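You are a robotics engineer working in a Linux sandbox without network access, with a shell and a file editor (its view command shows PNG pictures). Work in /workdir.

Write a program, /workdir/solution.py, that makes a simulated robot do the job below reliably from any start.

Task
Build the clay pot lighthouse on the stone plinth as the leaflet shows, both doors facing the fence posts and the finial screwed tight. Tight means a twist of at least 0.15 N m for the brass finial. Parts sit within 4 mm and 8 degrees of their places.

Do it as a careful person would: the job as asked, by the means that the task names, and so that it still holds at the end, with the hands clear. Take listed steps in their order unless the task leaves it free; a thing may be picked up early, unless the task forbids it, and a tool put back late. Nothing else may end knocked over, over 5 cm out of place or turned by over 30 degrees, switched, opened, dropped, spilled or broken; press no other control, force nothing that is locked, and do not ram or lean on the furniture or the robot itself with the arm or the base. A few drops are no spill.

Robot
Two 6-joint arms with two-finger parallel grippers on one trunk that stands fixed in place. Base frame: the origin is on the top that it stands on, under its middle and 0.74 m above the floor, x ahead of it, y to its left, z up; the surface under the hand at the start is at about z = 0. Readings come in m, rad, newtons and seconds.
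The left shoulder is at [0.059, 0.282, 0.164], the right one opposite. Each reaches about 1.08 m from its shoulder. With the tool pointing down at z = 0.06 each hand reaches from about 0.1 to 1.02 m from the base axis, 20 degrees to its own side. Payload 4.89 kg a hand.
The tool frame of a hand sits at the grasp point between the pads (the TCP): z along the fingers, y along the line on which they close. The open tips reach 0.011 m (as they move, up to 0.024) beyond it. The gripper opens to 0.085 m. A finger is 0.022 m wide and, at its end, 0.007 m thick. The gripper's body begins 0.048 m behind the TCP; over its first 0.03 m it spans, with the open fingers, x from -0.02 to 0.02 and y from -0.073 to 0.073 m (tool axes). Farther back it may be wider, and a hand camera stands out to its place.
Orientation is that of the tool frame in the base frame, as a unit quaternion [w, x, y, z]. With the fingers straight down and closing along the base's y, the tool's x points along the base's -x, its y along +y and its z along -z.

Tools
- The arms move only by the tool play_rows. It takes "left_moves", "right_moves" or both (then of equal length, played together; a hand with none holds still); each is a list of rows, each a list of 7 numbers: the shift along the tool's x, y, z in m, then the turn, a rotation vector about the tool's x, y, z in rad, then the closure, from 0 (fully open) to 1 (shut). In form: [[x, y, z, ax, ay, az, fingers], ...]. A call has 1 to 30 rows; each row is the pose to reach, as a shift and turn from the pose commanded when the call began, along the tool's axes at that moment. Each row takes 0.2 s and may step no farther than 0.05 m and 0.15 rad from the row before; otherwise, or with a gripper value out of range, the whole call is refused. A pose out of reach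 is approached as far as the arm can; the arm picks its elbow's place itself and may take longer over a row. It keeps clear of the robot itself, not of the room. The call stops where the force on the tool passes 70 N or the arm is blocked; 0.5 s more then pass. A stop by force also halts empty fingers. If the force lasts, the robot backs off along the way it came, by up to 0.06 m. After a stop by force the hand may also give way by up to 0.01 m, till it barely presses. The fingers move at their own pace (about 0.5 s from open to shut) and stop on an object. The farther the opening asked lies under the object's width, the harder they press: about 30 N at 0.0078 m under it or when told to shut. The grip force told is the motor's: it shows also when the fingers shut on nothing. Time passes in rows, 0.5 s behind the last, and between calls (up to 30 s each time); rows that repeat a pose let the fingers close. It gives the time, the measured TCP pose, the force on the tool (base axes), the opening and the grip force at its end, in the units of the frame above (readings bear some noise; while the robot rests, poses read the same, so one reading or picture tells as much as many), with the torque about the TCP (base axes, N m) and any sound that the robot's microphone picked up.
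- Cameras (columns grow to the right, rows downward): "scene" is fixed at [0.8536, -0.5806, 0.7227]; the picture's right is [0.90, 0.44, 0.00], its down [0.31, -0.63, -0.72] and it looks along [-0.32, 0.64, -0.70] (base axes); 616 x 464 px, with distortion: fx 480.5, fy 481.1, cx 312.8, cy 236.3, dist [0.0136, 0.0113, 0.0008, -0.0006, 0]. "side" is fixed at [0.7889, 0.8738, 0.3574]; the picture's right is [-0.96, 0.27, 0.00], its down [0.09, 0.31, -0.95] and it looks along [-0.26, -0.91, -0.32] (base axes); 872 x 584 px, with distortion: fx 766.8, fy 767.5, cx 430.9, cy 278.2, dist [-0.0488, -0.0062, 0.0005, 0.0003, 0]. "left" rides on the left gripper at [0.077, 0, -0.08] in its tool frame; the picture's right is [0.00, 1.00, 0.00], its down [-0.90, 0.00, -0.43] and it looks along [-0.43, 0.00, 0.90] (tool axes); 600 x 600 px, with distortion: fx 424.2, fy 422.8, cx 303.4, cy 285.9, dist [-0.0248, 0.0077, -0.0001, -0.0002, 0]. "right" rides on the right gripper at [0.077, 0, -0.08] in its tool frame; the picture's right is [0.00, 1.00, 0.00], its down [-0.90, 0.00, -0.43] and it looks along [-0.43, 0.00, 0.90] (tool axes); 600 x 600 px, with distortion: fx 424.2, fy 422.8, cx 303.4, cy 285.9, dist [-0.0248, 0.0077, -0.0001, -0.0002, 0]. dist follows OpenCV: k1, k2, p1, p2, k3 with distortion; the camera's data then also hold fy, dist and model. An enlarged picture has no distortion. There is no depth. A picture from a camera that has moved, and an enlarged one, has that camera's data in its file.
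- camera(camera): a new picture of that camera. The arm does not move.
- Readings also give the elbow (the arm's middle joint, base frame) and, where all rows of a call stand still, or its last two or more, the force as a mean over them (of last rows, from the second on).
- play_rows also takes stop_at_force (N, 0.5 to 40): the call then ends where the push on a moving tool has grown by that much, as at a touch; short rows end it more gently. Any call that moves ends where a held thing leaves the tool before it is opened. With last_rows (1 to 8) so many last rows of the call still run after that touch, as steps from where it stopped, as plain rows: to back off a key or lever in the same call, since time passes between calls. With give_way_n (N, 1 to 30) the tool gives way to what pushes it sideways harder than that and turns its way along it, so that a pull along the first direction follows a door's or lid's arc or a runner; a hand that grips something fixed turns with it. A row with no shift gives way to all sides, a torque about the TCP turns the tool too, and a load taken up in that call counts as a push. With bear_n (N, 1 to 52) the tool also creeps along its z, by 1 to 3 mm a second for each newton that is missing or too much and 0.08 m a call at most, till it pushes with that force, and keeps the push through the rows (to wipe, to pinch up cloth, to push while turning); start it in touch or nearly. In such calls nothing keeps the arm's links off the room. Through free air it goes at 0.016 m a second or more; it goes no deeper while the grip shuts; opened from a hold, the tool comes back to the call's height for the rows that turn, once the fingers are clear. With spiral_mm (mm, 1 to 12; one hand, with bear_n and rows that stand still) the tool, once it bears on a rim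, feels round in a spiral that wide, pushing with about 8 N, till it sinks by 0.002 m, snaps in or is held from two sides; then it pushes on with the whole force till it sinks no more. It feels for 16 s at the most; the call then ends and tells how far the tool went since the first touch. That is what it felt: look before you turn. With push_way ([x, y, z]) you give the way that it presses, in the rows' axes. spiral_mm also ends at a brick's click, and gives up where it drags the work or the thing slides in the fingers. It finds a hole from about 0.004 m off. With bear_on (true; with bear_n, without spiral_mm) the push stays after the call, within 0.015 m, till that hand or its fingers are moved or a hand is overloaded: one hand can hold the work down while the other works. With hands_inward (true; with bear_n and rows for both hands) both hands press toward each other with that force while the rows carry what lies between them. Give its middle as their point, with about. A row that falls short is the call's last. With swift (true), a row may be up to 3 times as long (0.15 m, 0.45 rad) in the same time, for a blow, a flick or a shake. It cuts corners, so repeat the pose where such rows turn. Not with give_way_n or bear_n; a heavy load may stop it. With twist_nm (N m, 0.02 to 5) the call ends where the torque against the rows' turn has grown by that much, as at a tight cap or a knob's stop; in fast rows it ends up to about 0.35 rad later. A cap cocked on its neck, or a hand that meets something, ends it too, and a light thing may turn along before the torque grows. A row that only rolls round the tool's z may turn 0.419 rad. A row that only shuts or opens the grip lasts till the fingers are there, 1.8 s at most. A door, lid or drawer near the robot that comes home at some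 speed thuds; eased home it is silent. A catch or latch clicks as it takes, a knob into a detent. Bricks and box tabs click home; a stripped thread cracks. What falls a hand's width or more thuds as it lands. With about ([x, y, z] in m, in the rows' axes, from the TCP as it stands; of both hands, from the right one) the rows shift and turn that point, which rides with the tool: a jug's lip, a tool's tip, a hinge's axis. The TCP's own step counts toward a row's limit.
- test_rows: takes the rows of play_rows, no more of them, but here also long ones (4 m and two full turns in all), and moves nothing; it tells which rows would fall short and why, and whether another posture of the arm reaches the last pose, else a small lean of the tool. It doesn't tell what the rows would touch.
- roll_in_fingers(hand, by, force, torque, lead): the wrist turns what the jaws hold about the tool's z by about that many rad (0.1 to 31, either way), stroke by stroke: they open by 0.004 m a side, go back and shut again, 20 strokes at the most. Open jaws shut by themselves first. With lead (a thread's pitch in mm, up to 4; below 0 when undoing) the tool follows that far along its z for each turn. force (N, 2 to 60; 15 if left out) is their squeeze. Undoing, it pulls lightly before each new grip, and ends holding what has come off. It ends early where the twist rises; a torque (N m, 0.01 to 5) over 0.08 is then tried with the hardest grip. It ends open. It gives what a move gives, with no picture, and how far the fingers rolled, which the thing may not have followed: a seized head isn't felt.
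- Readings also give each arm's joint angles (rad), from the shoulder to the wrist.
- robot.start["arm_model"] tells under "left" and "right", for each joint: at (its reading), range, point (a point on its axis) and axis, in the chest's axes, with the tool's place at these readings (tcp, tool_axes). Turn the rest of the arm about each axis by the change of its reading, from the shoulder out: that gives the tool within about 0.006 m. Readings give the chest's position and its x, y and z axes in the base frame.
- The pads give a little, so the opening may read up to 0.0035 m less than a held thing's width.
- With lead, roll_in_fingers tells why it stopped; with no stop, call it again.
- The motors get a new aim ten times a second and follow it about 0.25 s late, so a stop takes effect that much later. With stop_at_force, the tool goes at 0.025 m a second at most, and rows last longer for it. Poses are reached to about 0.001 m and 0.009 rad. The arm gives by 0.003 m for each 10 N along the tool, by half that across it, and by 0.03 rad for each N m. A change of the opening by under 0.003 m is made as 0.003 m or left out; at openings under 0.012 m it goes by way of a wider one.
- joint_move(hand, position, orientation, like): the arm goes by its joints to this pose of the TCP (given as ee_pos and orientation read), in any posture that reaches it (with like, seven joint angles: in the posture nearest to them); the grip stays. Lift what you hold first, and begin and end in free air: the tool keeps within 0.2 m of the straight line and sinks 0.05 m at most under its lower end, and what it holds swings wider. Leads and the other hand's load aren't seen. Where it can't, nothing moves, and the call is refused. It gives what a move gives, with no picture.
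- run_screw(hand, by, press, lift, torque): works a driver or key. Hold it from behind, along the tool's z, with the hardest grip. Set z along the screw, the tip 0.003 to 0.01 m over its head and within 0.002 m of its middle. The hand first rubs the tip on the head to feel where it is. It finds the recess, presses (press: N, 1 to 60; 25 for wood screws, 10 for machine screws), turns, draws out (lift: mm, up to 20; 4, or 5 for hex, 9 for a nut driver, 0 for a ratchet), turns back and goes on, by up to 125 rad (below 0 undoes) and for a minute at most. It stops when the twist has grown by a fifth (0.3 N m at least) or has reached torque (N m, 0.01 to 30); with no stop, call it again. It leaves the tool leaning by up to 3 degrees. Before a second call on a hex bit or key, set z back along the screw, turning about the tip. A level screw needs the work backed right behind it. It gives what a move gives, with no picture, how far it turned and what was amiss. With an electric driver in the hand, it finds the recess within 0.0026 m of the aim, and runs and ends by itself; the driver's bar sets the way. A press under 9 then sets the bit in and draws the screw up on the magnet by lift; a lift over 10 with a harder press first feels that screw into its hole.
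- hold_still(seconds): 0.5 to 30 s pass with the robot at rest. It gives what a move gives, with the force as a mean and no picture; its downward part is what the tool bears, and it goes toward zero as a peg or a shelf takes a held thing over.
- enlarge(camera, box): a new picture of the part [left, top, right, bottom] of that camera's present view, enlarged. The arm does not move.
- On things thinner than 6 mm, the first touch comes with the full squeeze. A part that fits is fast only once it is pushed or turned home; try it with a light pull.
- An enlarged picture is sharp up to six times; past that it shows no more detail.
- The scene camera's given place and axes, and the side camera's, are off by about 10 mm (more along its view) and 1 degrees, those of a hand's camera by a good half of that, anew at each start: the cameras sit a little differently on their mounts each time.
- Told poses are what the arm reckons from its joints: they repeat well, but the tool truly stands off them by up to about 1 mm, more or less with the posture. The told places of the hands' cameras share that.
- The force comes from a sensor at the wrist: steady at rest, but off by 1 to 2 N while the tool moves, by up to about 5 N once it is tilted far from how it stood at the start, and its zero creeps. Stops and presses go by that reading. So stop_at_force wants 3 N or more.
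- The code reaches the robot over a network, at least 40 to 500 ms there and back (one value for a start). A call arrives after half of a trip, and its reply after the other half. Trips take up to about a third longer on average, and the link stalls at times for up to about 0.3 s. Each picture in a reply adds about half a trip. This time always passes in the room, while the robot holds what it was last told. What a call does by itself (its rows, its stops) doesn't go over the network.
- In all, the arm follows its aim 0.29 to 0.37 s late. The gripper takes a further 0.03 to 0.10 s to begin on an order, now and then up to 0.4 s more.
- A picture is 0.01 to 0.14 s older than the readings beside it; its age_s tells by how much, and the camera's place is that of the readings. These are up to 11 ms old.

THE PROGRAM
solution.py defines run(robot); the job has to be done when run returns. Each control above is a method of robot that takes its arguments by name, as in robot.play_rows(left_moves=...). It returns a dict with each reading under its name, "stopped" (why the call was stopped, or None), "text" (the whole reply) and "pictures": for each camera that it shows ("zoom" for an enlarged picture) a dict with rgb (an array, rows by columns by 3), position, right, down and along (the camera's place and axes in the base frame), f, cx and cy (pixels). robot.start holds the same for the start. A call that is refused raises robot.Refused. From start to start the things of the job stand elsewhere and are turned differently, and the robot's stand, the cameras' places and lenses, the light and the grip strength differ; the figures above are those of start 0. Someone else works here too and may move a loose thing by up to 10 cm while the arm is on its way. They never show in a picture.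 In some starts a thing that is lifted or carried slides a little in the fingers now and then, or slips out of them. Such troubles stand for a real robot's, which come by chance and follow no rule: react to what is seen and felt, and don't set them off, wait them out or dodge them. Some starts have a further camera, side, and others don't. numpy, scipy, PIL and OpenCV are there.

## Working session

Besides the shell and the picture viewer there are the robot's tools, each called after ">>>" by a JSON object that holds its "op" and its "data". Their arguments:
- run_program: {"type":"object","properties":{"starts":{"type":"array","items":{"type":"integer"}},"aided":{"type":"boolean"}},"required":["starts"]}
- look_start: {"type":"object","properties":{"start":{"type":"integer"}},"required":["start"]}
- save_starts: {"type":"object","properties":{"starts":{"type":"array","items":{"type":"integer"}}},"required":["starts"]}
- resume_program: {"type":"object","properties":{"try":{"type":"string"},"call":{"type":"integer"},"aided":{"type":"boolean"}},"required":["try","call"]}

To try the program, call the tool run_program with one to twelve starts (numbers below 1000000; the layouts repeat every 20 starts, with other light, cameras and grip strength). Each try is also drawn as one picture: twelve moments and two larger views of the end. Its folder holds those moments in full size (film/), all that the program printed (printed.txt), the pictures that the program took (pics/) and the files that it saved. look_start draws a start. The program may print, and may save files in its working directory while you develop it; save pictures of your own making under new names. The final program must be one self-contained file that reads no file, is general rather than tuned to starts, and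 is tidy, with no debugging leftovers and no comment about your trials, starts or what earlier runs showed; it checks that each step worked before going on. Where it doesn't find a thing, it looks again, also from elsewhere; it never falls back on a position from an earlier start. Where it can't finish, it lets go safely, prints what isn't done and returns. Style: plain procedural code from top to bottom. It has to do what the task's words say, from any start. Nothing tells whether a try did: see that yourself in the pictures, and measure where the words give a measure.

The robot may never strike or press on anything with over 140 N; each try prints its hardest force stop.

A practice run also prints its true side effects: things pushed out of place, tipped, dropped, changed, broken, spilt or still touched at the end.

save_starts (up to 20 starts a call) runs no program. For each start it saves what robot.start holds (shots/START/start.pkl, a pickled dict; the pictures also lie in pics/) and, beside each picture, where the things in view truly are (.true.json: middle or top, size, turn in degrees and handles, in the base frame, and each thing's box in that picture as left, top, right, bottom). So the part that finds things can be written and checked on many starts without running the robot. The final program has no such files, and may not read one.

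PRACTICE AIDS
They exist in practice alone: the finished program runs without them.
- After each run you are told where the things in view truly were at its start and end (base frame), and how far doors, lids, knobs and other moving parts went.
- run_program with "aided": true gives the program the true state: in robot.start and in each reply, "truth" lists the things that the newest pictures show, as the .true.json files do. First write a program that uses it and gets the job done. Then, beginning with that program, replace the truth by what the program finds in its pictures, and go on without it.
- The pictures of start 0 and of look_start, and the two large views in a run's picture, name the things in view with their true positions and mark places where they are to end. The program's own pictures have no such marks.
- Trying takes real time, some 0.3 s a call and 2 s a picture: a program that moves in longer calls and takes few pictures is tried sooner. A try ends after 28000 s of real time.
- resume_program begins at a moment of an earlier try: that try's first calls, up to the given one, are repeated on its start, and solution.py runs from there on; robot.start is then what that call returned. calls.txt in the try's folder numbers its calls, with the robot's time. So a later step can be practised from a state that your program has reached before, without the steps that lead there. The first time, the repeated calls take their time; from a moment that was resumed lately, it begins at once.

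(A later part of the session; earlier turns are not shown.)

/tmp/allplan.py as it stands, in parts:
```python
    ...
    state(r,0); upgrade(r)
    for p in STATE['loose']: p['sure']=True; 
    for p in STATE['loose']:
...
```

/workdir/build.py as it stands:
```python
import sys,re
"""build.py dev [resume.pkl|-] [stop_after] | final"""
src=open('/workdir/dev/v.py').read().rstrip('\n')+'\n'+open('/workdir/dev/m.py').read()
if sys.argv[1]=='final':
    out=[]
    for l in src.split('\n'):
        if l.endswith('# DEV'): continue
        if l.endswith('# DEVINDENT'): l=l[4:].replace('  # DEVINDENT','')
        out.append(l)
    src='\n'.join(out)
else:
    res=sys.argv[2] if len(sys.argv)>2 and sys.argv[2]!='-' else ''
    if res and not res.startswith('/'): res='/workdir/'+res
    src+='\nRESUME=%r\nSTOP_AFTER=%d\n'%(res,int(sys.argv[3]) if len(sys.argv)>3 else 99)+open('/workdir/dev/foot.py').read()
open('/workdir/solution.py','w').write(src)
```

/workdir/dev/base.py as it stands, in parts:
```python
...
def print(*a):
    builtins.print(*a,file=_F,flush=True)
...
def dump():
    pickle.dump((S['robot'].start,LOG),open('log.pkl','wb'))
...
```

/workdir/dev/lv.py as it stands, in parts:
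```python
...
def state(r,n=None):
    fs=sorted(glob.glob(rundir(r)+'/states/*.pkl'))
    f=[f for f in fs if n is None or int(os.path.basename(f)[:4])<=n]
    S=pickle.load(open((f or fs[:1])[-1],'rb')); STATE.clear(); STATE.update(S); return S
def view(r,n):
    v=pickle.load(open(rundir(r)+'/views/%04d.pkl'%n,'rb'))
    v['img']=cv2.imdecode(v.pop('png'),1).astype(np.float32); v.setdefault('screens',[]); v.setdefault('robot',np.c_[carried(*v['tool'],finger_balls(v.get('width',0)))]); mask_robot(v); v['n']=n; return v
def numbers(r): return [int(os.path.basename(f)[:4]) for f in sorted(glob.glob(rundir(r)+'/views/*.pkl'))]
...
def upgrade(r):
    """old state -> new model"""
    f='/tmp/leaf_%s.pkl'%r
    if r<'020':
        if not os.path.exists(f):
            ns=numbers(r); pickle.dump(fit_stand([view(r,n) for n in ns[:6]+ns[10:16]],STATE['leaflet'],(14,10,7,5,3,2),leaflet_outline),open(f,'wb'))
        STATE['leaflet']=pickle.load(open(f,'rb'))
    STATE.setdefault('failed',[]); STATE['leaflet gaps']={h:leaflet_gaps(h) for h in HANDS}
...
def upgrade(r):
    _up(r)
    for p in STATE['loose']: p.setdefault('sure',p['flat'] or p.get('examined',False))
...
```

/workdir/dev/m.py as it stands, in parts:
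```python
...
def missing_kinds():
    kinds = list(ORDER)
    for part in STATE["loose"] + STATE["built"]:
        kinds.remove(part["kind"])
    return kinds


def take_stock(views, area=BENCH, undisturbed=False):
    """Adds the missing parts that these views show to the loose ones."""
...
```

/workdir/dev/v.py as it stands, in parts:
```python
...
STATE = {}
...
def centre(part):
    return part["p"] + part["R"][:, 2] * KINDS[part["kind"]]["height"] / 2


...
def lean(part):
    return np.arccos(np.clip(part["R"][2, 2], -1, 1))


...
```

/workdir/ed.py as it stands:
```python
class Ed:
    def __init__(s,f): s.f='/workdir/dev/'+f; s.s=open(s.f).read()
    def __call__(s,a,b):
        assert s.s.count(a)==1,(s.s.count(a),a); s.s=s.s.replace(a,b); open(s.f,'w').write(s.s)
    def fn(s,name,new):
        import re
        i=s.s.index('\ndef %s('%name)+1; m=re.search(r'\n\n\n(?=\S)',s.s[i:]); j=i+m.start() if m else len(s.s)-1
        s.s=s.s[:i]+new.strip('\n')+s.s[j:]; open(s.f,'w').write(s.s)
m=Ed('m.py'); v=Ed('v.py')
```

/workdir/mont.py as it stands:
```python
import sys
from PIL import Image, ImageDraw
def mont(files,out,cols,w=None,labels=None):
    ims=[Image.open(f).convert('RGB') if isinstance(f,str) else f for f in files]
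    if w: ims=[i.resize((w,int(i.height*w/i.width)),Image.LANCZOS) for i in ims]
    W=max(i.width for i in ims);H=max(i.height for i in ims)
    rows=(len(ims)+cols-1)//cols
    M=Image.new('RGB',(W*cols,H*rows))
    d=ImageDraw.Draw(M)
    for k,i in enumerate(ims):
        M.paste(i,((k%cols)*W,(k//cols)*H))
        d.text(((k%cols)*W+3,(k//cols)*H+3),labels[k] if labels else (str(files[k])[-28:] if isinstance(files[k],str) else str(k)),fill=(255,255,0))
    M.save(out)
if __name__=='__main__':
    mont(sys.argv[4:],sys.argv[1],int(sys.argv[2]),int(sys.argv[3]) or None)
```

```bash
cd /workdir && python3 - <<'E'
from ed import *
m("[-0.018, -0.017, 0, 0.004, 0.012], [-1, 40, 5, 1, 0.01]","[-0.026, -0.025, 0, 0.004, 0.012], [-1, 45, 5, 1, 0.01]")
E
python3 build.py dev; sed -i "s/    for p in STATE\['loose'\]: p\['sure'\]=True; /    for p in STATE['loose']:\n        p['sure']=True\n        if L==7 and lean(p)>1: p.update(flipped(p))/" /tmp/allplan.py; python3 /tmp/allplan.py 7 & python3 /tmp/allplan.py 10 15; wait; grep -n 'furniture\|examined' dev/*.py | grep -v lv.py
```

```text
layout 10 017_start10 22s
  8 cost 8.4 finial left tilt -25 roll 90 yaw 0 from [447. 400.  21.] to [532.  84.   0.] lean 0 heading 0 gap 11
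  13 cost 15.3 post left tilt 40 roll 270 yaw 75 from [481. 494.  22.] to GOAL lean 0 heading 0 gap -4
  14 cost 17.5 post right tilt 60 roll 285 yaw 45 from [565. 473.  22.] to GOAL lean 0 heading 0 gap -3
layout 7 019_start47 35s
  0 cost 6.7 white pot right tilt 0 roll 30 yaw -15 from [ 381. -208.   42.] to [ 616. -420.    0.] lean 0 heading 0 gap 146
  8 cost 7.8 finial left tilt -25 roll 120 yaw -15 from [480. 415.  21.] to [628. 168.   0.] lean 0 heading 0 gap 16
  10 cost 7.8 cottage roof left tilt 35 roll 240 yaw 105 from [698. 294.  12.] to GOAL lean 0 heading 0 gap 2
  12 cost 11.3 post left tilt 40 roll 270 yaw -240 from [567. 500.  22.] to GOAL lean 0 heading 0 gap -2
  13 cost 14.0 post left tilt -50 roll 180 yaw 75 from [589. 473.   9.] to GOAL lean 0 heading 0 gap -2
  14 cost 37.9 post left tilt 40 roll 270 yaw -210 from [549. 575.  22.] to GOAL lean 0 heading 0 gap -19
layout 15 019_start35 20s
  5 cost 3.5 saucer left tilt 0 roll 105 yaw 0 from [699. 204.   7.] to GOAL lean 0 heading 0 gap 5
  7 cost 13.1 lantern roof left tilt 35 roll 270 yaw 45 from [560. 525.   8.] to GOAL lean 0 heading 0 gap -2
  8 cost 3.4 finial left tilt 0 roll 45 yaw 0 from [477. 420.  21.] to GOAL lean 0 heading 0 gap 4
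  10 cost 15.2 cottage roof left tilt -35 roll 105 yaw -15 from [477. 561.  12.] to GOAL lean 0 heading 0 gap -3
dev/m.py:584:    """Finds the plinth, the furniture and the parts."""
dev/m_old.py:111:def furniture_points():
dev/m_old.py:130:    return cKDTree(np.vstack(points + [STATE["furniture"]]), balanced_tree=False, compact_nodes=False)
dev/m_old.py:436:    """Finds the plinth, the furniture and the parts."""
dev/m_old.py:456:    STATE.update(plinth=plinths, furniture=furniture_points())
dev/m_old.py:796:                 furniture=np.array([[0, 0, -1.0]]))
dev/t_plan.py:8:    STATE['furniture']=furniture_points(); M.log=lambda *a:None
dev/t_why.py:16:    STATE['furniture']=furniture_points(); M.log=lambda *a:None
dev/v_old.py:410:    places = {kind: [point for point in spots(layers, KINDS[kind], 40) if not on_furniture(point)]
dev/v_old.py:604:def on_furniture(point):
```

```bash
cd /workdir && cat > /tmp/fp.py <<'E'
from dev.lv import *
import time,sys,copy
M.log=lambda *a:None
for L in map(int,sys.argv[1:]):
    r=LAYOUTS[L]
    state(r,0); upgrade(r)
    old=STATE['loose']; STATE['loose']=[]
    ns=numbers(r); views=[view(r,n) for n in ns[:6]+ns[10:16]]
    t0=time.time()
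    take_stock(views,undisturbed=True)
    out=[]
    for p in STATE['loose']:
        d=min([np.linalg.norm(centre(p)-centre(o)) for o in old if o['kind']==p['kind']]+[1])
        if d>0.002 or p['score']<0.7 or not p['sure']: out.append('%s d %.1f score %.2f lean %.0f sure %s door %s'%(p['kind'],d*1000,p['score'],np.degrees(lean(p)),p['sure'],p['door']))
    print(L,'%.0fs'%(time.time()-t0),'missing',missing_kinds(),out,flush=True)
E
(python3 /tmp/fp.py 0 1 2 3 4 5 6 7 8 9 > /tmp/p1.txt 2>&1 &  python3 /tmp/fp.py 10 11 12 13 14 15 16 17 18 19 > /tmp/p2.txt 2>&1; wait); cat /tmp/p1.txt /tmp/p2.txt
```

```text
0 2s missing [] ['cottage roof d 0.0 score 0.98 lean 12 sure False door False']
1 3s missing [] ['red pot d 0.1 score 0.85 lean 12 sure False door False', 'small pot d 0.0 score 0.99 lean 10 sure False door False', 'saucer d 0.1 score 0.81 lean 19 sure False door False']
2 3s missing [] []
3 5s missing [] ['white pot d 0.0 score 0.91 lean 11 sure False door False', 'small pot d 0.0 score 0.88 lean 9 sure False door False']
4 13s missing [] ['small pot d 0.0 score 0.98 lean 9 sure False door False', 'post d 0.0 score 0.72 lean 98 sure False door False']
5 3s missing [] ['small pot d 0.0 score 0.97 lean 12 sure False door False', 'cottage pot d 0.0 score 0.92 lean 9 sure False door False']
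6 11s missing [] ['white pot d 0.0 score 0.93 lean 8 sure False door False', 'post d 0.0 score 0.85 lean 95 sure False door False']
7 5s missing [] ['red pot d 0.0 score 0.79 lean 10 sure False door False', 'small pot d 0.0 score 0.90 lean 10 sure False door False', 'post d 1.2 score 0.80 lean 105 sure False door False']
8 5s missing [] ['white pot d 0.0 score 0.98 lean 8 sure False door False', 'cottage pot d 0.0 score 0.93 lean 10 sure False door False', 'post d 0.2 score 0.83 lean 75 sure False door False']
9 4s missing [] ['small pot d 0.0 score 0.99 lean 11 sure False door False', 'lantern roof d 0.0 score 0.98 lean 21 sure False door False']
10 4s missing [] []
11 4s missing [] []
12 20s missing [] ['small pot d 0.0 score 0.94 lean 9 sure False door False', 'lantern roof d 0.0 score 1.00 lean 23 sure False door False']
13 2s missing [] ['saucer d 0.0 score 0.92 lean 15 sure False door False']
14 10s missing [] ['red pot d 0.0 score 0.68 lean 0 sure True door False', 'small pot d 0.0 score 0.93 lean 11 sure False door False']
15 3s missing [] ['small pot d 0.0 score 0.97 lean 12 sure False door False']
16 2s missing [] ['white pot d 0.0 score 0.98 lean 8 sure False door False', 'red pot d 0.0 score 0.86 lean 7 sure False door False', 'saucer d 0.0 score 0.85 lean 11 sure False door False', 'cottage pot d 0.2 score 0.88 lean 12 sure False door False']
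17 3s missing [] ['white pot d 0.0 score 0.95 lean 7 sure False door False']
18 3s missing [] ['saucer d 0.0 score 0.82 lean 11 sure False door False']
19 6s missing [] ['cottage roof d 0.0 score 0.99 lean 16 sure False door False', 'post d 3.1 score 0.82 lean 103 sure False door False']
```

```bash
cd /workdir && cat > /tmp/conv.py <<'E'
from dev.lv import *
import sys
r,n=sys.argv[1],int(sys.argv[2])
f=glob.glob('runs/%s/states/%04d_*.pkl'%(r,n))[0]
state(r,n); upgrade(r)
STATE.pop('furniture',None)
os.makedirs('/workdir/conv/'+r,exist_ok=True)
out='/workdir/conv/%s/%s'%(r,os.path.basename(f))
pickle.dump(dict(STATE),open(out,'wb')); print(out, [(p['kind'],p['sure'],round(np.degrees(lean(p)))) for p in STATE['loose']], STATE['held'] and STATE['held']['kind'], STATE['last'])
E
python3 /tmp/conv.py 019_start59 444; grep -n -E "TROUBLE|plan|found" runs/019_start44/trace.txt | sed -n 14,40p; ls runs/019_start44/states | tr '\n' ' '; echo; grep -n -E "TROUBLE|plan|found" runs/019_start38/trace.txt | sed -n 24,50p; ls runs/019_start38/states | tr '\n' ' '; python3 build.py dev conv/019_start59/0444_step.pkl
```

```text
/workdir/conv/019_start59/0444_step.pkl [('post', False, 81)] None [0.5 0.1 0. ]
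17:  43   99.1 found post [370.3 204.1  31. ] lean 0.0 score 0.86 True False
18:  43   99.1 found post [661.9 149.3   7.9] lean 97.7 score 0.72 False False
20:  44   99.1 plan white pot cost 4.7 right tilt 60 roll 285 yaw 0 [ 446.5 -426.7   -0. ] [444.   22.9  22. ]
44:  73  179.2 plan white pot cost 2.5 left tilt 68 roll 30 yaw 0 [444.3  23.9  22.4] [444.1  22.4  22. ]
68: 106  245.6 plan spacer cost 3.0 right tilt 60 roll 345 yaw -15 [ 382. -156.    9.] [444.2  23.2  88. ]
90: 136  300.2 plan red pot cost 2.5 right tilt 68 roll 285 yaw 45 [ 564.7 -327.5    9. ] [444.3  22.8  73.6]
111: 163  346.8 plan spacer cost 2.4 right tilt 60 roll 330 yaw 0 [ 396.4 -301.5    8.9] [444.4  23.  128.6]
133: 195  404.8 plan small pot cost 2.0 right tilt 60 roll 75 yaw 255 [ 645.3 -137.9    6.7] [444.3  22.8 118.2]
139: 206  426.9 TROUBLE the small pot slipped out of the fingers
141: 217  448.0 found small pot [ 646.9 -133.2   31.9] lean 9.5 score 0.99 False False
144: 224  462.8 plan small pot cost 2.0 right tilt 40 roll 75 yaw 225 [ 644.2 -136.6    6.9] [444.3  22.8 118.2]
146: 227  472.1 TROUBLE the small pot isn't where it was
148: 235  488.9 found small pot [611.7 -60.1  25.8] lean 0.0 score 0.95 True False
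150: 236  488.9 plan small pot cost 2.3 left tilt 40 roll 60 yaw 0 [611.7 -60.1   0.3] [444.3  22.8 118.2]
174: 266  540.0 plan saucer cost 2.3 left tilt 0 roll 15 yaw 0 [640.1 426.1   0. ] [443.9  23.  169.2]
194: 292  580.6 plan bead cost 3.7 left tilt 0 roll 270 yaw 0 [480.3 255.1   9.1] [444.1  22.8 173.9]
213: 319  621.8 plan lantern roof cost 2.0 left tilt 0 roll 15 yaw 0 [453.3 178.1   9.1] [443.7  22.7 199.9]
220: 332  644.0 TROUBLE the lantern roof slipped out of the fingers
222: 345  668.8 found lantern roof [416.1 276.1  17.2] lean 0.0 score 0.96 True False
224: 346  668.8 plan lantern roof cost 3.1 left tilt 0 roll 15 yaw 0 [416.1 276.1   9.2] [443.7  22.7 199.9]
231: 359  692.9 TROUBLE the lantern roof slipped out of the fingers
237: 376  727.7 found lantern roof [414.9 207.4  29.8] lean 0.0 score 0.45 True False
239: 377  727.7 plan lantern roof cost 3.4 left tilt 20 roll 0 yaw 0 [414.9 207.4  21.8] [443.8  23.  199.9]
245: 388  747.5 TROUBLE the lantern roof slipped out of the fingers
247: 401  772.3 found lantern roof [413.1 202.7  29.9] lean 0.0 score 0.45 True False
249: 402  772.3 plan lantern roof cost 3.6 left tilt -20 roll 210 yaw 0 [413.1 202.7  21.9] [443.8  23.  199.9]
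252: 408  789.1 TROUBLE the lantern roof isn't where it was
0043_step.pkl 0059_hover.pkl 0072_step.pkl 0092_hover.pkl 0105_step.pkl 0122_hover.pkl 0135_step.pkl 0150_hover.pkl 0162_step.pkl 0177_hover.pkl 0189_step.pkl 0206_step.pkl 0217_step.pkl 0227_step.pkl 0235_step.pkl 0252_hover.pkl 0265_step.pkl 0280_hover.pkl 0291_step.pkl 0307_hover.pkl 0318_step.pkl 0332_step.pkl 0345_step.pkl 0359_step.pkl 0376_step.pkl 0388_step.pkl 0401_step.pkl 0408_step.pkl 0420_step.pkl 0428_step.pkl 0440_step.pkl 0454_step.pkl 0467_step.pkl 0477_step.pkl 0491_step.pkl 0499_step.pkl 0515_end.pkl 
192: 270  433.3 plan finial cost 2.2 left tilt 0 roll 60 yaw 0 [497.9 412.9   9. ] [437.2 143.1 215.9]
212: 297  579.0 plan cottage pot cost 2.4 right tilt 0 roll 135 yaw 0 [ 569.5 -195.8    9.1] [438.   48.7  22. ]
233: 326  623.8 plan cottage roof cost 5.7 left tilt 35 roll 270 yaw 75 [533.4 565.    0.1] [437.4  48.5  64. ]
240: 339  648.2 TROUBLE the cottage roof slipped out of the fingers
243: 400  726.9 TROUBLE no cottage roof was found
246: 458  804.8 TROUBLE no cottage roof was found
249: 517  882.2 TROUBLE no cottage roof was found
252: 575  957.6 TROUBLE no cottage roof was found
255: 634 1034.4 TROUBLE no cottage roof was found
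258: 692 1111.3 TROUBLE no cottage roof was found
261: 750 1187.8 TROUBLE no cottage roof was found
0043_step.pkl 0058_hover.pkl 0071_step.pkl 0088_hover.pkl 0103_step.pkl 0120_hover.pkl 0132_step.pkl 0147_hover.pkl 0159_step.pkl 0174_hover.pkl 0187_step.pkl 0208_hover.pkl 0219_step.pkl 0234_hover.pkl 0244_step.pkl 0259_hover.pkl 0269_step.pkl 0284_hover.pkl 0296_step.pkl 0315_hover.pkl 0325_step.pkl 0339_step.pkl 0399_step.pkl 0400_step.pkl 0457_step.pkl 0458_step.pkl 0516_step.pkl 0517_step.pkl 0574_step.pkl 0575_step.pkl 0633_step.pkl 0634_step.pkl 0691_step.pkl 0692_step.pkl 0749_step.pkl 0750_step.pkl 0808_end.pkl 
```

>>> {"op": "resume_program", "data": {"try": "019_start59", "call": 444}}

```text
start 59: the program ran to its end; ended at 1123 s after 56 calls; force stops 0; side effects: none; picture: runs/021_start59/film.png
truly, at the start (base frame, m): stone plinth middle [0.457, 0.058, 0.112], turned 82.0 degrees; white tower pot middle [0.445, -0.121, 0.042], turned -38.0 degrees; cane spacer middle [0.535, -0.31, 0.018], turned 17.0 degrees; red tower pot middle [0.613, 0.016, 0.028], turned -49.0 degrees; cane spacer middle [0.67, -0.259, 0.018], turned 80.0 degrees; small tower pot middle [0.678, -0.176, 0.026], turned 99.0 degrees; gallery saucer middle [0.399, 0.334, 0.016], turned 11.0 degrees; lantern bead middle [0.499, 0.291, 0.022], turned 90.0 degrees; lantern roof middle [0.598, 0.309, 0.017], turned 38.0 degrees; cottage pot middle [0.385, -0.234, 0.03], turned -61.0 degrees; cottage roof middle [0.633, 0.173, 0.018], turned 22.0 degrees; fence post middle [0.268, 0.35, 0.022], turned 25.0 degrees; fence post middle [0.677, 0.237, 0.007], turned -90.0 degrees; fence post middle [0.567, 0.44, 0.022], turned -129.0 degrees; fence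 post middle [0.682, 0.32, 0.022], turned 133.0 degrees; brass finial middle [0.499, 0.351, 0.021], turned 90.0 degrees
truly, at the end (base frame, m): stone plinth middle [0.457, 0.059, 0.112], turned 83.0 degrees; white tower pot middle [0.437, 0.102, 0.055], turned 82.0 degrees; cane spacer middle [0.438, 0.102, 0.106], turned 23.0 degrees; red tower pot middle [0.438, 0.102, 0.101], turned -31.0 degrees; cane spacer middle [0.438, 0.102, 0.147], turned 98.0 degrees; small tower pot middle [0.437, 0.102, 0.144], turned 116.0 degrees; gallery saucer middle [0.438, 0.102, 0.176], turned 13.0 degrees; lantern bead middle [0.437, 0.103, 0.187], turned 90.0 degrees; lantern roof middle [0.437, 0.103, 0.208], turned 38.0 degrees; cottage pot middle [0.422, 0.008, 0.043], turned 82.0 degrees; cottage roof middle [0.422, 0.008, 0.076], turned 8.0 degrees; fence post middle [0.514, 0.077, 0.032], turned 18.0 degrees; fence post middle [0.52, 0.127, 0.032], turned 60.0 degrees; fence post middle [0.507, 0.027, 0.032], turned -121.0 degrees; fence post middle [0.5, -0.022, 0.032], turned 171.0 degrees; brass finial middle [0.437, 0.102, 0.228], turned -171.0 degrees
The lighthouse is built.
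```

```bash
cd /workdir && cat runs/021_start59/trace.txt | cut -c1-170; python3 /tmp/conv.py 019_start44 359; python3 /tmp/conv.py 019_start38 339; python3 build.py dev conv/019_start44/0359_step.pkl 8; sed -n 225,240p runs/019_start44/trace.txt
```

```text
 445 1013.5 watch [-0.3  0.2  0. ] 0.25 0.85
 450 1026.6 examine post [674.6 237.1   6.9] lean 89 score 0.72; [676.  237.    6.9] lean 90 score 1.00;
 450 1026.6 confirm post [-0. -0.  0.] lean 90.2 score 1.00
 450 1026.6 ends 0.19
 450 1026.6 plan post cost 9.4 left tilt -90 roll 180 yaw -180 [654.  237.2   7. ] [640. 130.   7.]
 452 1038.0 confirm post [0.1 0.  0.1] lean 89.6 score 0.98
 454 1040.4 confirm post [ 0.2  0.1 -0.2] lean 89.6 score 0.95
 456 1043.6 confirm post [-0.1 -0.1  0.4] lean 90.0 score 0.86
 458 1046.8 gripped 14.1 14.0
 460 1048.6 watch [-0.3  0.2  0. ] 0.28 0.84
 462 1053.2 held tight [-0.6 -0.2 -0.9] [-0.  -0.4  0.2] 0.94 y -0.22
 462 1053.2 held loose [-2.8 -0.2  2.1] [-0.1 -7.1  0.6] 0.98 y -0.23
 463 1053.2 watch [-0.3  0.   0. ] 0.28 0.84
 464 1055.6 seat [-0.2 -0.2 50.6] [0. 0. 0.]
 465 1058.7 seat [ 0.7 -0.2 10.4] [-0.3 -0.2  0.2]
 466 1060.1 seat [ 0.6 -0.3  4.5] [0.  0.1 0.2]
 467 1063.2 seated [ 0.6  0.  -0.6] [ 0.  -0.4  1.8]
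 471 1068.3 confirm post [ 2.1  0.4 -0.2] lean 89.4 score 0.91
 472 1068.3 watch [-0.3  0.1  0. ] 0.27 0.85
 472 1068.3 plan post cost 4.3 right tilt 60 roll 0 yaw 345 [642.1 130.4   6.6] [520.8 126.4  10. ]
 476 1081.8 confirm post [ 0.8  0.  -0.3] lean 90.2 score 0.85
 478 1084.1 confirm post [ 0.2 -0.7  0.8] lean 89.8 score 0.81
 480 1087.2 confirm post [ 0.2 -0.5  0.5] lean 90.0 score 0.80
 482 1090.5 gripped 14.1 14.0
 484 1092.3 watch [-0.6  0.9  0. ] -0.05 0.95
 487 1099.1 held tight [-0.3  0.  -0.2] [0.1 0.5 0.1] 0.70 y 0.13
 487 1099.1 held loose [ 0.8  0.2 -2. ] [-0.4  0.3 -0.6] 0.75 y 0.36
 488 1099.1 watch [-0.6  0.8  0. ] -0.06 0.94
 488 1099.1 track [0.7 0.  0. ] 0.16 0.93
 491 1106.5 thread [0. 0. 0.] [ 0.2 -0.2 -4.7] [ 0.1 -0.3  0.8]
 492 1106.5 watch [-1.3  0.8  0. ] -0.16 0.86
 492 1106.5 seat [ 0.2 -0.2  7.3] [ 0.1 -0.3  0.8]
 493 1108.2 seat [ 0.1 -0.1  4.5] [0.1 0.2 1.4]
 494 1111.2 seated [ 0.1 -0.1  0.4] [-0.3  0.7  1.8]
 498 1116.2 watch [-1.3  0.8  0. ] -0.17 0.85
 499 1116.2 track [-0.3 -0.3  0. ] -0.08 0.87
 499 1116.2 placed post [0.2 0.3 0.2] lean 1.1 score 0.69
/workdir/conv/019_start44/0359_step.pkl [('cottage pot', True, 0), ('cottage roof', True, 0), ('finial', True, 0), ('post', True, 0), ('post', True, 0), ('post', True, 0), ('post', False, 98)] None [0.4 0.  0.3]
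/workdir/conv/019_start38/0339_step.pkl [('post', True, 0), ('post', True, 0), ('post', True, 0), ('post', True, 0)] None [0.6 0.4 0.3]
 349  676.9 confirm lantern roof [-0.3 -0.2 -0. ] lean 0.0 score 0.95
 351  678.9 confirm lantern roof [0.1 0.2 0. ] lean 0.0 score 0.97
 353  682.1 confirm lantern roof [ 0.  -0.1  0.2] lean 0.0 score 0.97
 355  685.5 gripped 40.8 42.0
 357  687.2 watch [0.2 0.3 0. ] 0.10 1.00
 358  691.1 STOP stopped in row 14 (left hand): the held thing left the tool; the commanded pose is now the measured one
 359  692.9 TROUBLE the lantern roof slipped out of the fingers
 363  697.5 watch [0.2 0.3 0. ] 0.09 1.00
 366  705.0 track [-0.   0.3  0. ] 0.05 0.99
 366  705.0 placed lantern roof [-0.1 -0.1  0.2] lean 0.2 score 0.27
 369  712.8 track [ 0.2 -0.1  0. ] 0.02 0.99
 369  712.8 placed lantern roof [-0.5 -0.2  0. ] lean 0.2 score 0.29
 376  727.7 found lantern roof [414.9 207.4  29.8] lean 0.0 score 0.45 True False
 377  727.7 watch [0.1 0.1 0. ] -0.02 1.00
 377  727.7 plan lantern roof cost 3.4 left tilt 20 roll 0 yaw 0 [414.9 207.4  21.8] [443.8  23.  199.9]
 380  735.9 confirm lantern roof [-0.2  0.9 -0.1] lean 0.0 score 0.90
```

>>> {"op": "resume_program", "data": {"try": "019_start44", "call": 359}}

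```text
start 44: the program ran to its end; ended at 1253 s after 240 calls; force stops 0; side effects: none; picture: runs/022_start44/film.png
truly, at the start (base frame, m): stone plinth middle [0.47, -0.017, 0.112], turned 91.0 degrees; white tower pot middle [0.446, -0.426, 0.033], turned 178.0 degrees; cane spacer middle [0.382, -0.156, 0.027], turned 52.0 degrees; red tower pot middle [0.564, -0.327, 0.037], turned 44.0 degrees; cane spacer middle [0.396, -0.301, 0.027], turned -22.0 degrees; small tower pot middle [0.648, -0.135, 0.03], turned -33.0 degrees; gallery saucer middle [0.639, 0.426, 0.007], turned 56.0 degrees; lantern bead middle [0.48, 0.255, 0.022], turned 90.0 degrees; lantern roof middle [0.453, 0.178, 0.017], turned -61.0 degrees; cottage pot middle [0.663, -0.338, 0.021], turned 100.0 degrees; cottage roof middle [0.429, 0.454, 0.012], turned -69.0 degrees; fence post middle [0.37, 0.204, 0.031], turned 53.0 degrees; fence post middle [0.511, 0.39, 0.022], turned 174.0 degrees; fence post middle [0.661, 0.149, 0.007], turned 90.0 degrees; fence post middle [0.668, 0.259, 0.022], turned 139.0 degrees; brass finial middle [0.48, 0.315, 0.021], turned 90.0 degrees
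truly, at the end (base frame, m): stone plinth middle [0.47, -0.017, 0.112], turned 91.0 degrees; white tower pot middle [0.445, 0.022, 0.055], turned 92.0 degrees; cane spacer middle [0.444, 0.023, 0.106], turned 39.0 degrees; red tower pot middle [0.444, 0.023, 0.101], turned 90.0 degrees; cane spacer middle [0.445, 0.023, 0.147], turned -17.0 degrees; small tower pot middle [0.445, 0.023, 0.144], turned -67.0 degrees; gallery saucer middle [0.444, 0.023, 0.177], turned 58.0 degrees; lantern bead middle [0.444, 0.024, 0.188], turned 91.0 degrees; lantern roof middle [0.488, -0.385, 0.008], turned -160.0 degrees; cottage pot middle [0.663, -0.338, 0.021], turned 100.0 degrees; cottage roof middle [0.429, 0.454, 0.012], turned -69.0 degrees; fence post middle [0.37, 0.204, 0.031], turned 53.0 degrees; fence post middle [0.511, 0.39, 0.022], turned 174.0 degrees; fence post middle [0.661, 0.149, 0.007], turned 90.0 degrees; fence post middle [0.668, 0.259, 0.022], turned 139.0 degrees; brass finial middle [0.48, 0.315, 0.021], turned 90.0 degrees
Trouble: no lantern roof was found
Trouble: the fingers met something by the lantern roof
Trouble: the lantern roof slipped out of the fingers
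Trouble: the fingers met something by the lantern roof
Trouble: the lantern roof isn't where it was
Trouble: the lantern roof slipped out of the fingers
Stopped: the lantern roof couldn't be brought to its place
Not done: lantern roof, finial, cottage pot, cottage roof, post, post, post, post
```

```bash
cd /workdir && cat runs/022_start44/trace.txt | cut -c1-200
```

```text
 360  692.9 watch [0.1 0.4 0. ] 0.09 1.00
 360  692.9 TROUBLE no lantern roof was found
 364  698.0 watch [0.1 0.4 0. ] 0.09 1.00
 367  705.7 track [0.5 0.3 0. ] 0.07 1.00
 367  705.7 placed lantern roof [-0.2 -0.1  0.3] lean 0.3 score 0.32
 370  713.4 track [ 0.1 -0.1  0. ] -0.02 1.00
 370  713.4 placed lantern roof [-0.3  0.1  0.1] lean 0.0 score 0.30
 377  728.1 found lantern roof [414.6 208.6  17.2] lean 180.0 score 0.96 True False
 378  728.1 watch [-0.7  0.1  0. ] -0.01 1.00
 384  745.0 examine lantern roof [414.4 208.6  17.5] lean 180 score 0.99; [414.4 208.6  17.5] lean 180 score 0.99;
 384  745.0 confirm lantern roof [-0. -0.  0.] lean 179.9 score 0.99
 384  745.0 ends 1.00
 384  745.0 plan lantern roof cost 12.4 left tilt -150 roll 225 yaw -195 [414.4 208.5  25.4] [590.2 -51.   16.4]
 386  766.7 confirm lantern roof [ 0.2  0.1 -0. ] lean 180.0 score 0.97
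 388  768.8 confirm lantern roof [ 0.1 -0.1 -0.2] lean 180.0 score 0.99
 390  771.9 confirm lantern roof [ 0.1  0.  -0. ] lean 180.0 score 0.96
 392  775.3 gripped 41.2 42.0
 394  777.0 watch [-0.7 -0.   0. ] 0.02 1.00
 396  781.7 held tight [ 0.1  0.  -0.1] [-0.1 -0.2 -0.1] 0.87 y 0.03
 396  781.7 held loose [ 0.   0.1 -0.1] [-0.7 -0.9 -0.4] 0.90 y 0.07
 397  781.7 watch [-0.8  0.1  0. ] -0.00 1.00
 398  783.8 seat [ 0.3  0.  50. ] [0. 0. 0.]
 399  786.9 seat [ 0.1  0.1 10.1] [ 0.  -0.3 -0.1]
 400  788.1 seat [0.3 0.2 5.1] [-0.1 -0.5 -0.7]
 401  790.4 seated [0.1 0.3 2.2] [1.  0.  0.6]
 405  795.0 confirm lantern roof [ 3.   5.4 -0.5] lean 156.8 score 0.92
 406  795.0 watch [-0.7 -0.   0. ] 0.01 1.00
 406  795.0 plan lantern roof cost 10.0 left tilt -100 roll 195 yaw 150 [593.5 -45.3  16.1] [ 533.8 -396.    19.7]
 408  811.3 confirm lantern roof [-0.6 -0.4  0.6] lean 161.0 score 0.72
 410  813.4 confirm lantern roof [-0.9 -1.3 -1.1] lean 170.9 score 0.66
 411  816.6 TROUBLE the fingers met something by the lantern roof
 415  821.0 watch [-0.7  0.1  0. ] 0.00 1.00
 422  837.8 found lantern roof [593.9 -43.8   8.2] lean 180.0 score 0.93 True False
 423  837.8 watch [-0.8  0.   0. ] -0.01 1.00
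 429  856.1 examine lantern roof [594.  -43.8   8.5] lean 180 score 1.00; [594.  -43.8   8.5] lean 180 score 1.00;
 429  856.1 confirm lantern roof [ 0. -0. -0.] lean 179.9 score 1.00
 429  856.1 ends 1.00
 429  856.1 plan lantern roof cost 13.1 right tilt 180 roll 315 yaw -315 [594.  -43.9  16.4] [ 564.5 -456.    16.4]
 433  880.7 confirm lantern roof [-0.4  0.3 -0. ] lean 180.0 score 0.93
 435  882.8 confirm lantern roof [ 0.1 -0.1 -0. ] lean 180.0 score 0.94
 437  885.7 confirm lantern roof [-0.1  0.1  0.2] lean 180.0 score 0.96
 439  888.6 gripped 42.0 42.0
 440  890.4 STOP stopped in row 4 (right hand): the held thing left the tool; the commanded pose is now the measured one
 441  892.2 TROUBLE the lantern roof slipped out of the fingers
 445  896.8 watch [ 0.4 -0.1  0. ] -0.08 0.96
 452  915.1 found lantern roof [620.1 -31.2   8.3] lean 180.0 score 0.91 True False
 453  915.1 watch [ 0.3 -0.1  0. ] -0.11 0.96
 460  935.3 examine lantern roof [619.9 -31.6   8.6] lean 180 score 1.00; [619.9 -31.6   8.7] lean 180 score 1.00;
 460  935.3 confirm lantern roof [-0.  0.  0.] lean 179.8 score 1.00
 460  935.3 ends 1.00
 460  935.3 plan lantern roof cost 13.1 right tilt -150 roll 15 yaw 330 [619.9 -31.6  16.5] [ 517.  -394.2   16.4]
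 465  962.5 confirm lantern roof [ 0.3  0.1 -0. ] lean 180.0 score 0.98
 467  964.6 confirm lantern roof [-0.1 -0.1  0. ] lean 180.0 score 0.99
 469  967.8 confirm lantern roof [0.  0.1 0. ] lean 180.0 score 0.94
 471  971.1 gripped 41.2 42.0
 473  972.9 watch [ 0.4 -0.1  0. ] -0.11 0.97
 475  977.5 held tight [-0.1  0.3  0.2] [ 0.  -0.1  0. ] 0.88 y 0.26
 475  977.5 held loose [-0.3  0.3  0.5] [ 0.1 -0.7  0. ] 0.90 y 0.24
 476  977.5 watch [ 0.4 -0.1  0. ] -0.12 0.97
 477  979.5 seat [-0.4  0.  49.6] [0. 0. 0.]
 478  982.5 seat [0.  0.1 9.3] [0.1 0.1 1. ]
 479  983.8 seat [-0.1  0.3  4.9] [0.  0.5 0.9]
 480  986.1 seated [0.1 0.  2. ] [0.  0.2 1.7]
 484  990.6 confirm lantern roof [ 5.3 -2.4 -0.4] lean 155.2 score 0.86
 485  990.6 watch [ 0.4 -0.1  0. ] -0.10 0.97
 485  990.6 plan lantern roof cost 7.7 right tilt -100 roll 30 yaw 315 [ 522.4 -396.7   16.1] [ 629.8 -504.    19.7]
 487 1003.9 confirm lantern roof [-0.9  0.1  0.6] lean 159.9 score 0.73
 489 1006.0 confirm lantern roof [-0.6  0.5 -0.7] lean 176.2 score 0.93
 490 1009.0 TROUBLE the fingers met something by the lantern roof
 494 1013.8 watch [ 0.5 -0.1  0. ] -0.08 0.98
 501 1031.1 found lantern roof [ 523.4 -397.7    8.2] lean 180.0 score 0.90 True False
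 502 1031.1 watch [ 0.3 -0.1  0. ] -0.12 0.93
 508 1049.0 examine lantern roof [ 523.3 -397.6    8.6] lean 180 score 0.99; [ 523.3 -397.6    8.6] lean 180 score 1.00;
 508 1049.0 confirm lantern roof [ 0. -0.  0.] lean 179.8 score 1.00
 508 1049.0 ends 1.00
 508 1049.0 plan lantern roof cost 12.3 right tilt -150 roll 90 yaw 255 [ 523.3 -397.6   16.5] [ 631.5 -492.    16.4]
 510 1065.0 confirm lantern roof [ 0.3 -0.  -0. ] lean 180.0 score 1.00
 512 1067.0 confirm lantern roof [-0.1 -0.2 -0.1] lean 180.0 score 1.00
 514 1070.1 confirm lantern roof [0.  0.1 0. ] lean 180.0 score 0.95
 516 1073.4 gripped 41.6 42.0
 518 1075.1 watch [ 0.4 -0.1  0. ] -0.11 0.97
 521 1082.2 held tight [0.1 0.2 0. ] [-0.2 -0.  -0.1] 0.90 y 0.20
 521 1082.2 held loose [0.  0.3 0. ] [-0.8 -0.1 -0.5] 0.88 y 0.24
 522 1082.2 watch [ 0.4 -0.1  0. ] -0.14 0.98
 523 1084.1 seat [ 0.2 -0.2 50.2] [0. 0. 0.]
 524 1087.2 seat [-0.1 -0.2  9.8] [ 0.3 -0.3  0.2]
 525 1088.5 seat [ 0.1 -0.1  5.4] [ 0.7 -1.   0.3]
 527 1091.9 seated [-0.   0.   2.2] [ 0.7 -0.7  1. ]
 531 1096.6 confirm lantern roof [-4.9 -0.3  0.5] lean 155.5 score 0.70
 532 1096.6 watch [ 0.4 -0.1  0. ] -0.11 0.97
 532 1096.6 plan lantern roof cost 8.0 right tilt 115 roll 285 yaw -90 [ 626.4 -492.4   17. ] [ 513.1 -384.    19.7]
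 535 1115.1 confirm lantern roof [ 1.3  0.4 -0.2] lean 159.1 score 0.53
 537 1117.1 confirm lantern roof [-0.8 -0.2 -1.4] lean 152.8 score 0.57
 539 1120.2 confirm lantern roof [-0.5  0.1 -1.1] lean 150.7 score 0.52
 541 1123.6 gripped 41.6 42.0
 543 1125.4 watch [ 0.4 -0.1  0. ] -0.10 0.98
 546 1132.2 held tight [ 0.2  0.2 -0.1] [ 0.  -0.2 -0. ] 0.80 y 0.21
 546 1132.2 held loose [ 2.6  0.2 -3.3] [ 0.1 -2.2 -0.2] 0.85 y 0.18
 547 1132.2 watch [ 0.4 -0.1  0. ] -0.11 0.96
 548 1134.2 seat [ 0.4 -0.2 49.3] [0. 0. 0.]
 549 1137.3 seat [0.4 0.1 9.5] [ 0.1  0.1 -0.1]
 550 1138.5 seat [ 0.3 -0.1  5.3] [ 0.1  0.1 -0.2]
 551 1141.5 seated [ 0.6 -0.1 -0.2] [-0.1  0.3  1.4]
 555 1146.1 watch [ 0.4 -0.1  0. ] -0.11 0.95
 560 1158.2 examine lantern roof [ 519.5 -396.4    6.9] lean 2 score 0.06; [ 509.4 -393.4   24.9] lean 109 score 0.19;
 560 1158.2 confirm lantern roof [-0.3  0.3 -0.1] lean 107.9 score 0.31
 560 1158.2 TROUBLE the lantern roof isn't where it was
 561 1158.2 watch [ 0.4 -0.1  0. ] -0.11 0.96
 569 1179.4 found lantern roof [ 491.9 -377.     8.1] lean 180.0 score 0.89 True False
 570 1179.4 watch [ 0.4 -0.1  0. ] -0.10 0.94
 576 1197.3 examine lantern roof [ 491.8 -376.9    8.5] lean 180 score 1.00; [ 491.8 -376.9    8.5] lean 180 score 1.00;
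 576 1197.3 confirm lantern roof [0. 0. 0.] lean 179.7 score 1.00
 576 1197.3 ends 1.00
 576 1197.3 plan lantern roof cost 13.3 right tilt -150 roll 345 yaw 0 [ 491.8 -376.9   16.4] [ 589.  -478.2   16.4]
 579 1216.2 confirm lantern roof [ 0.4 -0.2  0. ] lean 180.0 score 1.00
 581 1218.3 confirm lantern roof [ 0.1 -0.3  0. ] lean 180.0 score 1.00
 583 1221.4 confirm lantern roof [-0.   0.1 -0.2] lean 180.0 score 0.95
 585 1224.7 gripped 41.2 42.0
 586 1226.4 STOP stopped in row 4 (right hand): the held thing left the tool; the commanded pose is now the measured one
 587 1228.2 TROUBLE the lantern roof slipped out of the fingers
 591 1232.9 watch [ 0.4 -0.1  0. ] -0.12 0.94
 598 1247.8 found lantern roof [ 488.2 -384.3    8.2] lean 180.0 score 0.93 True False
```

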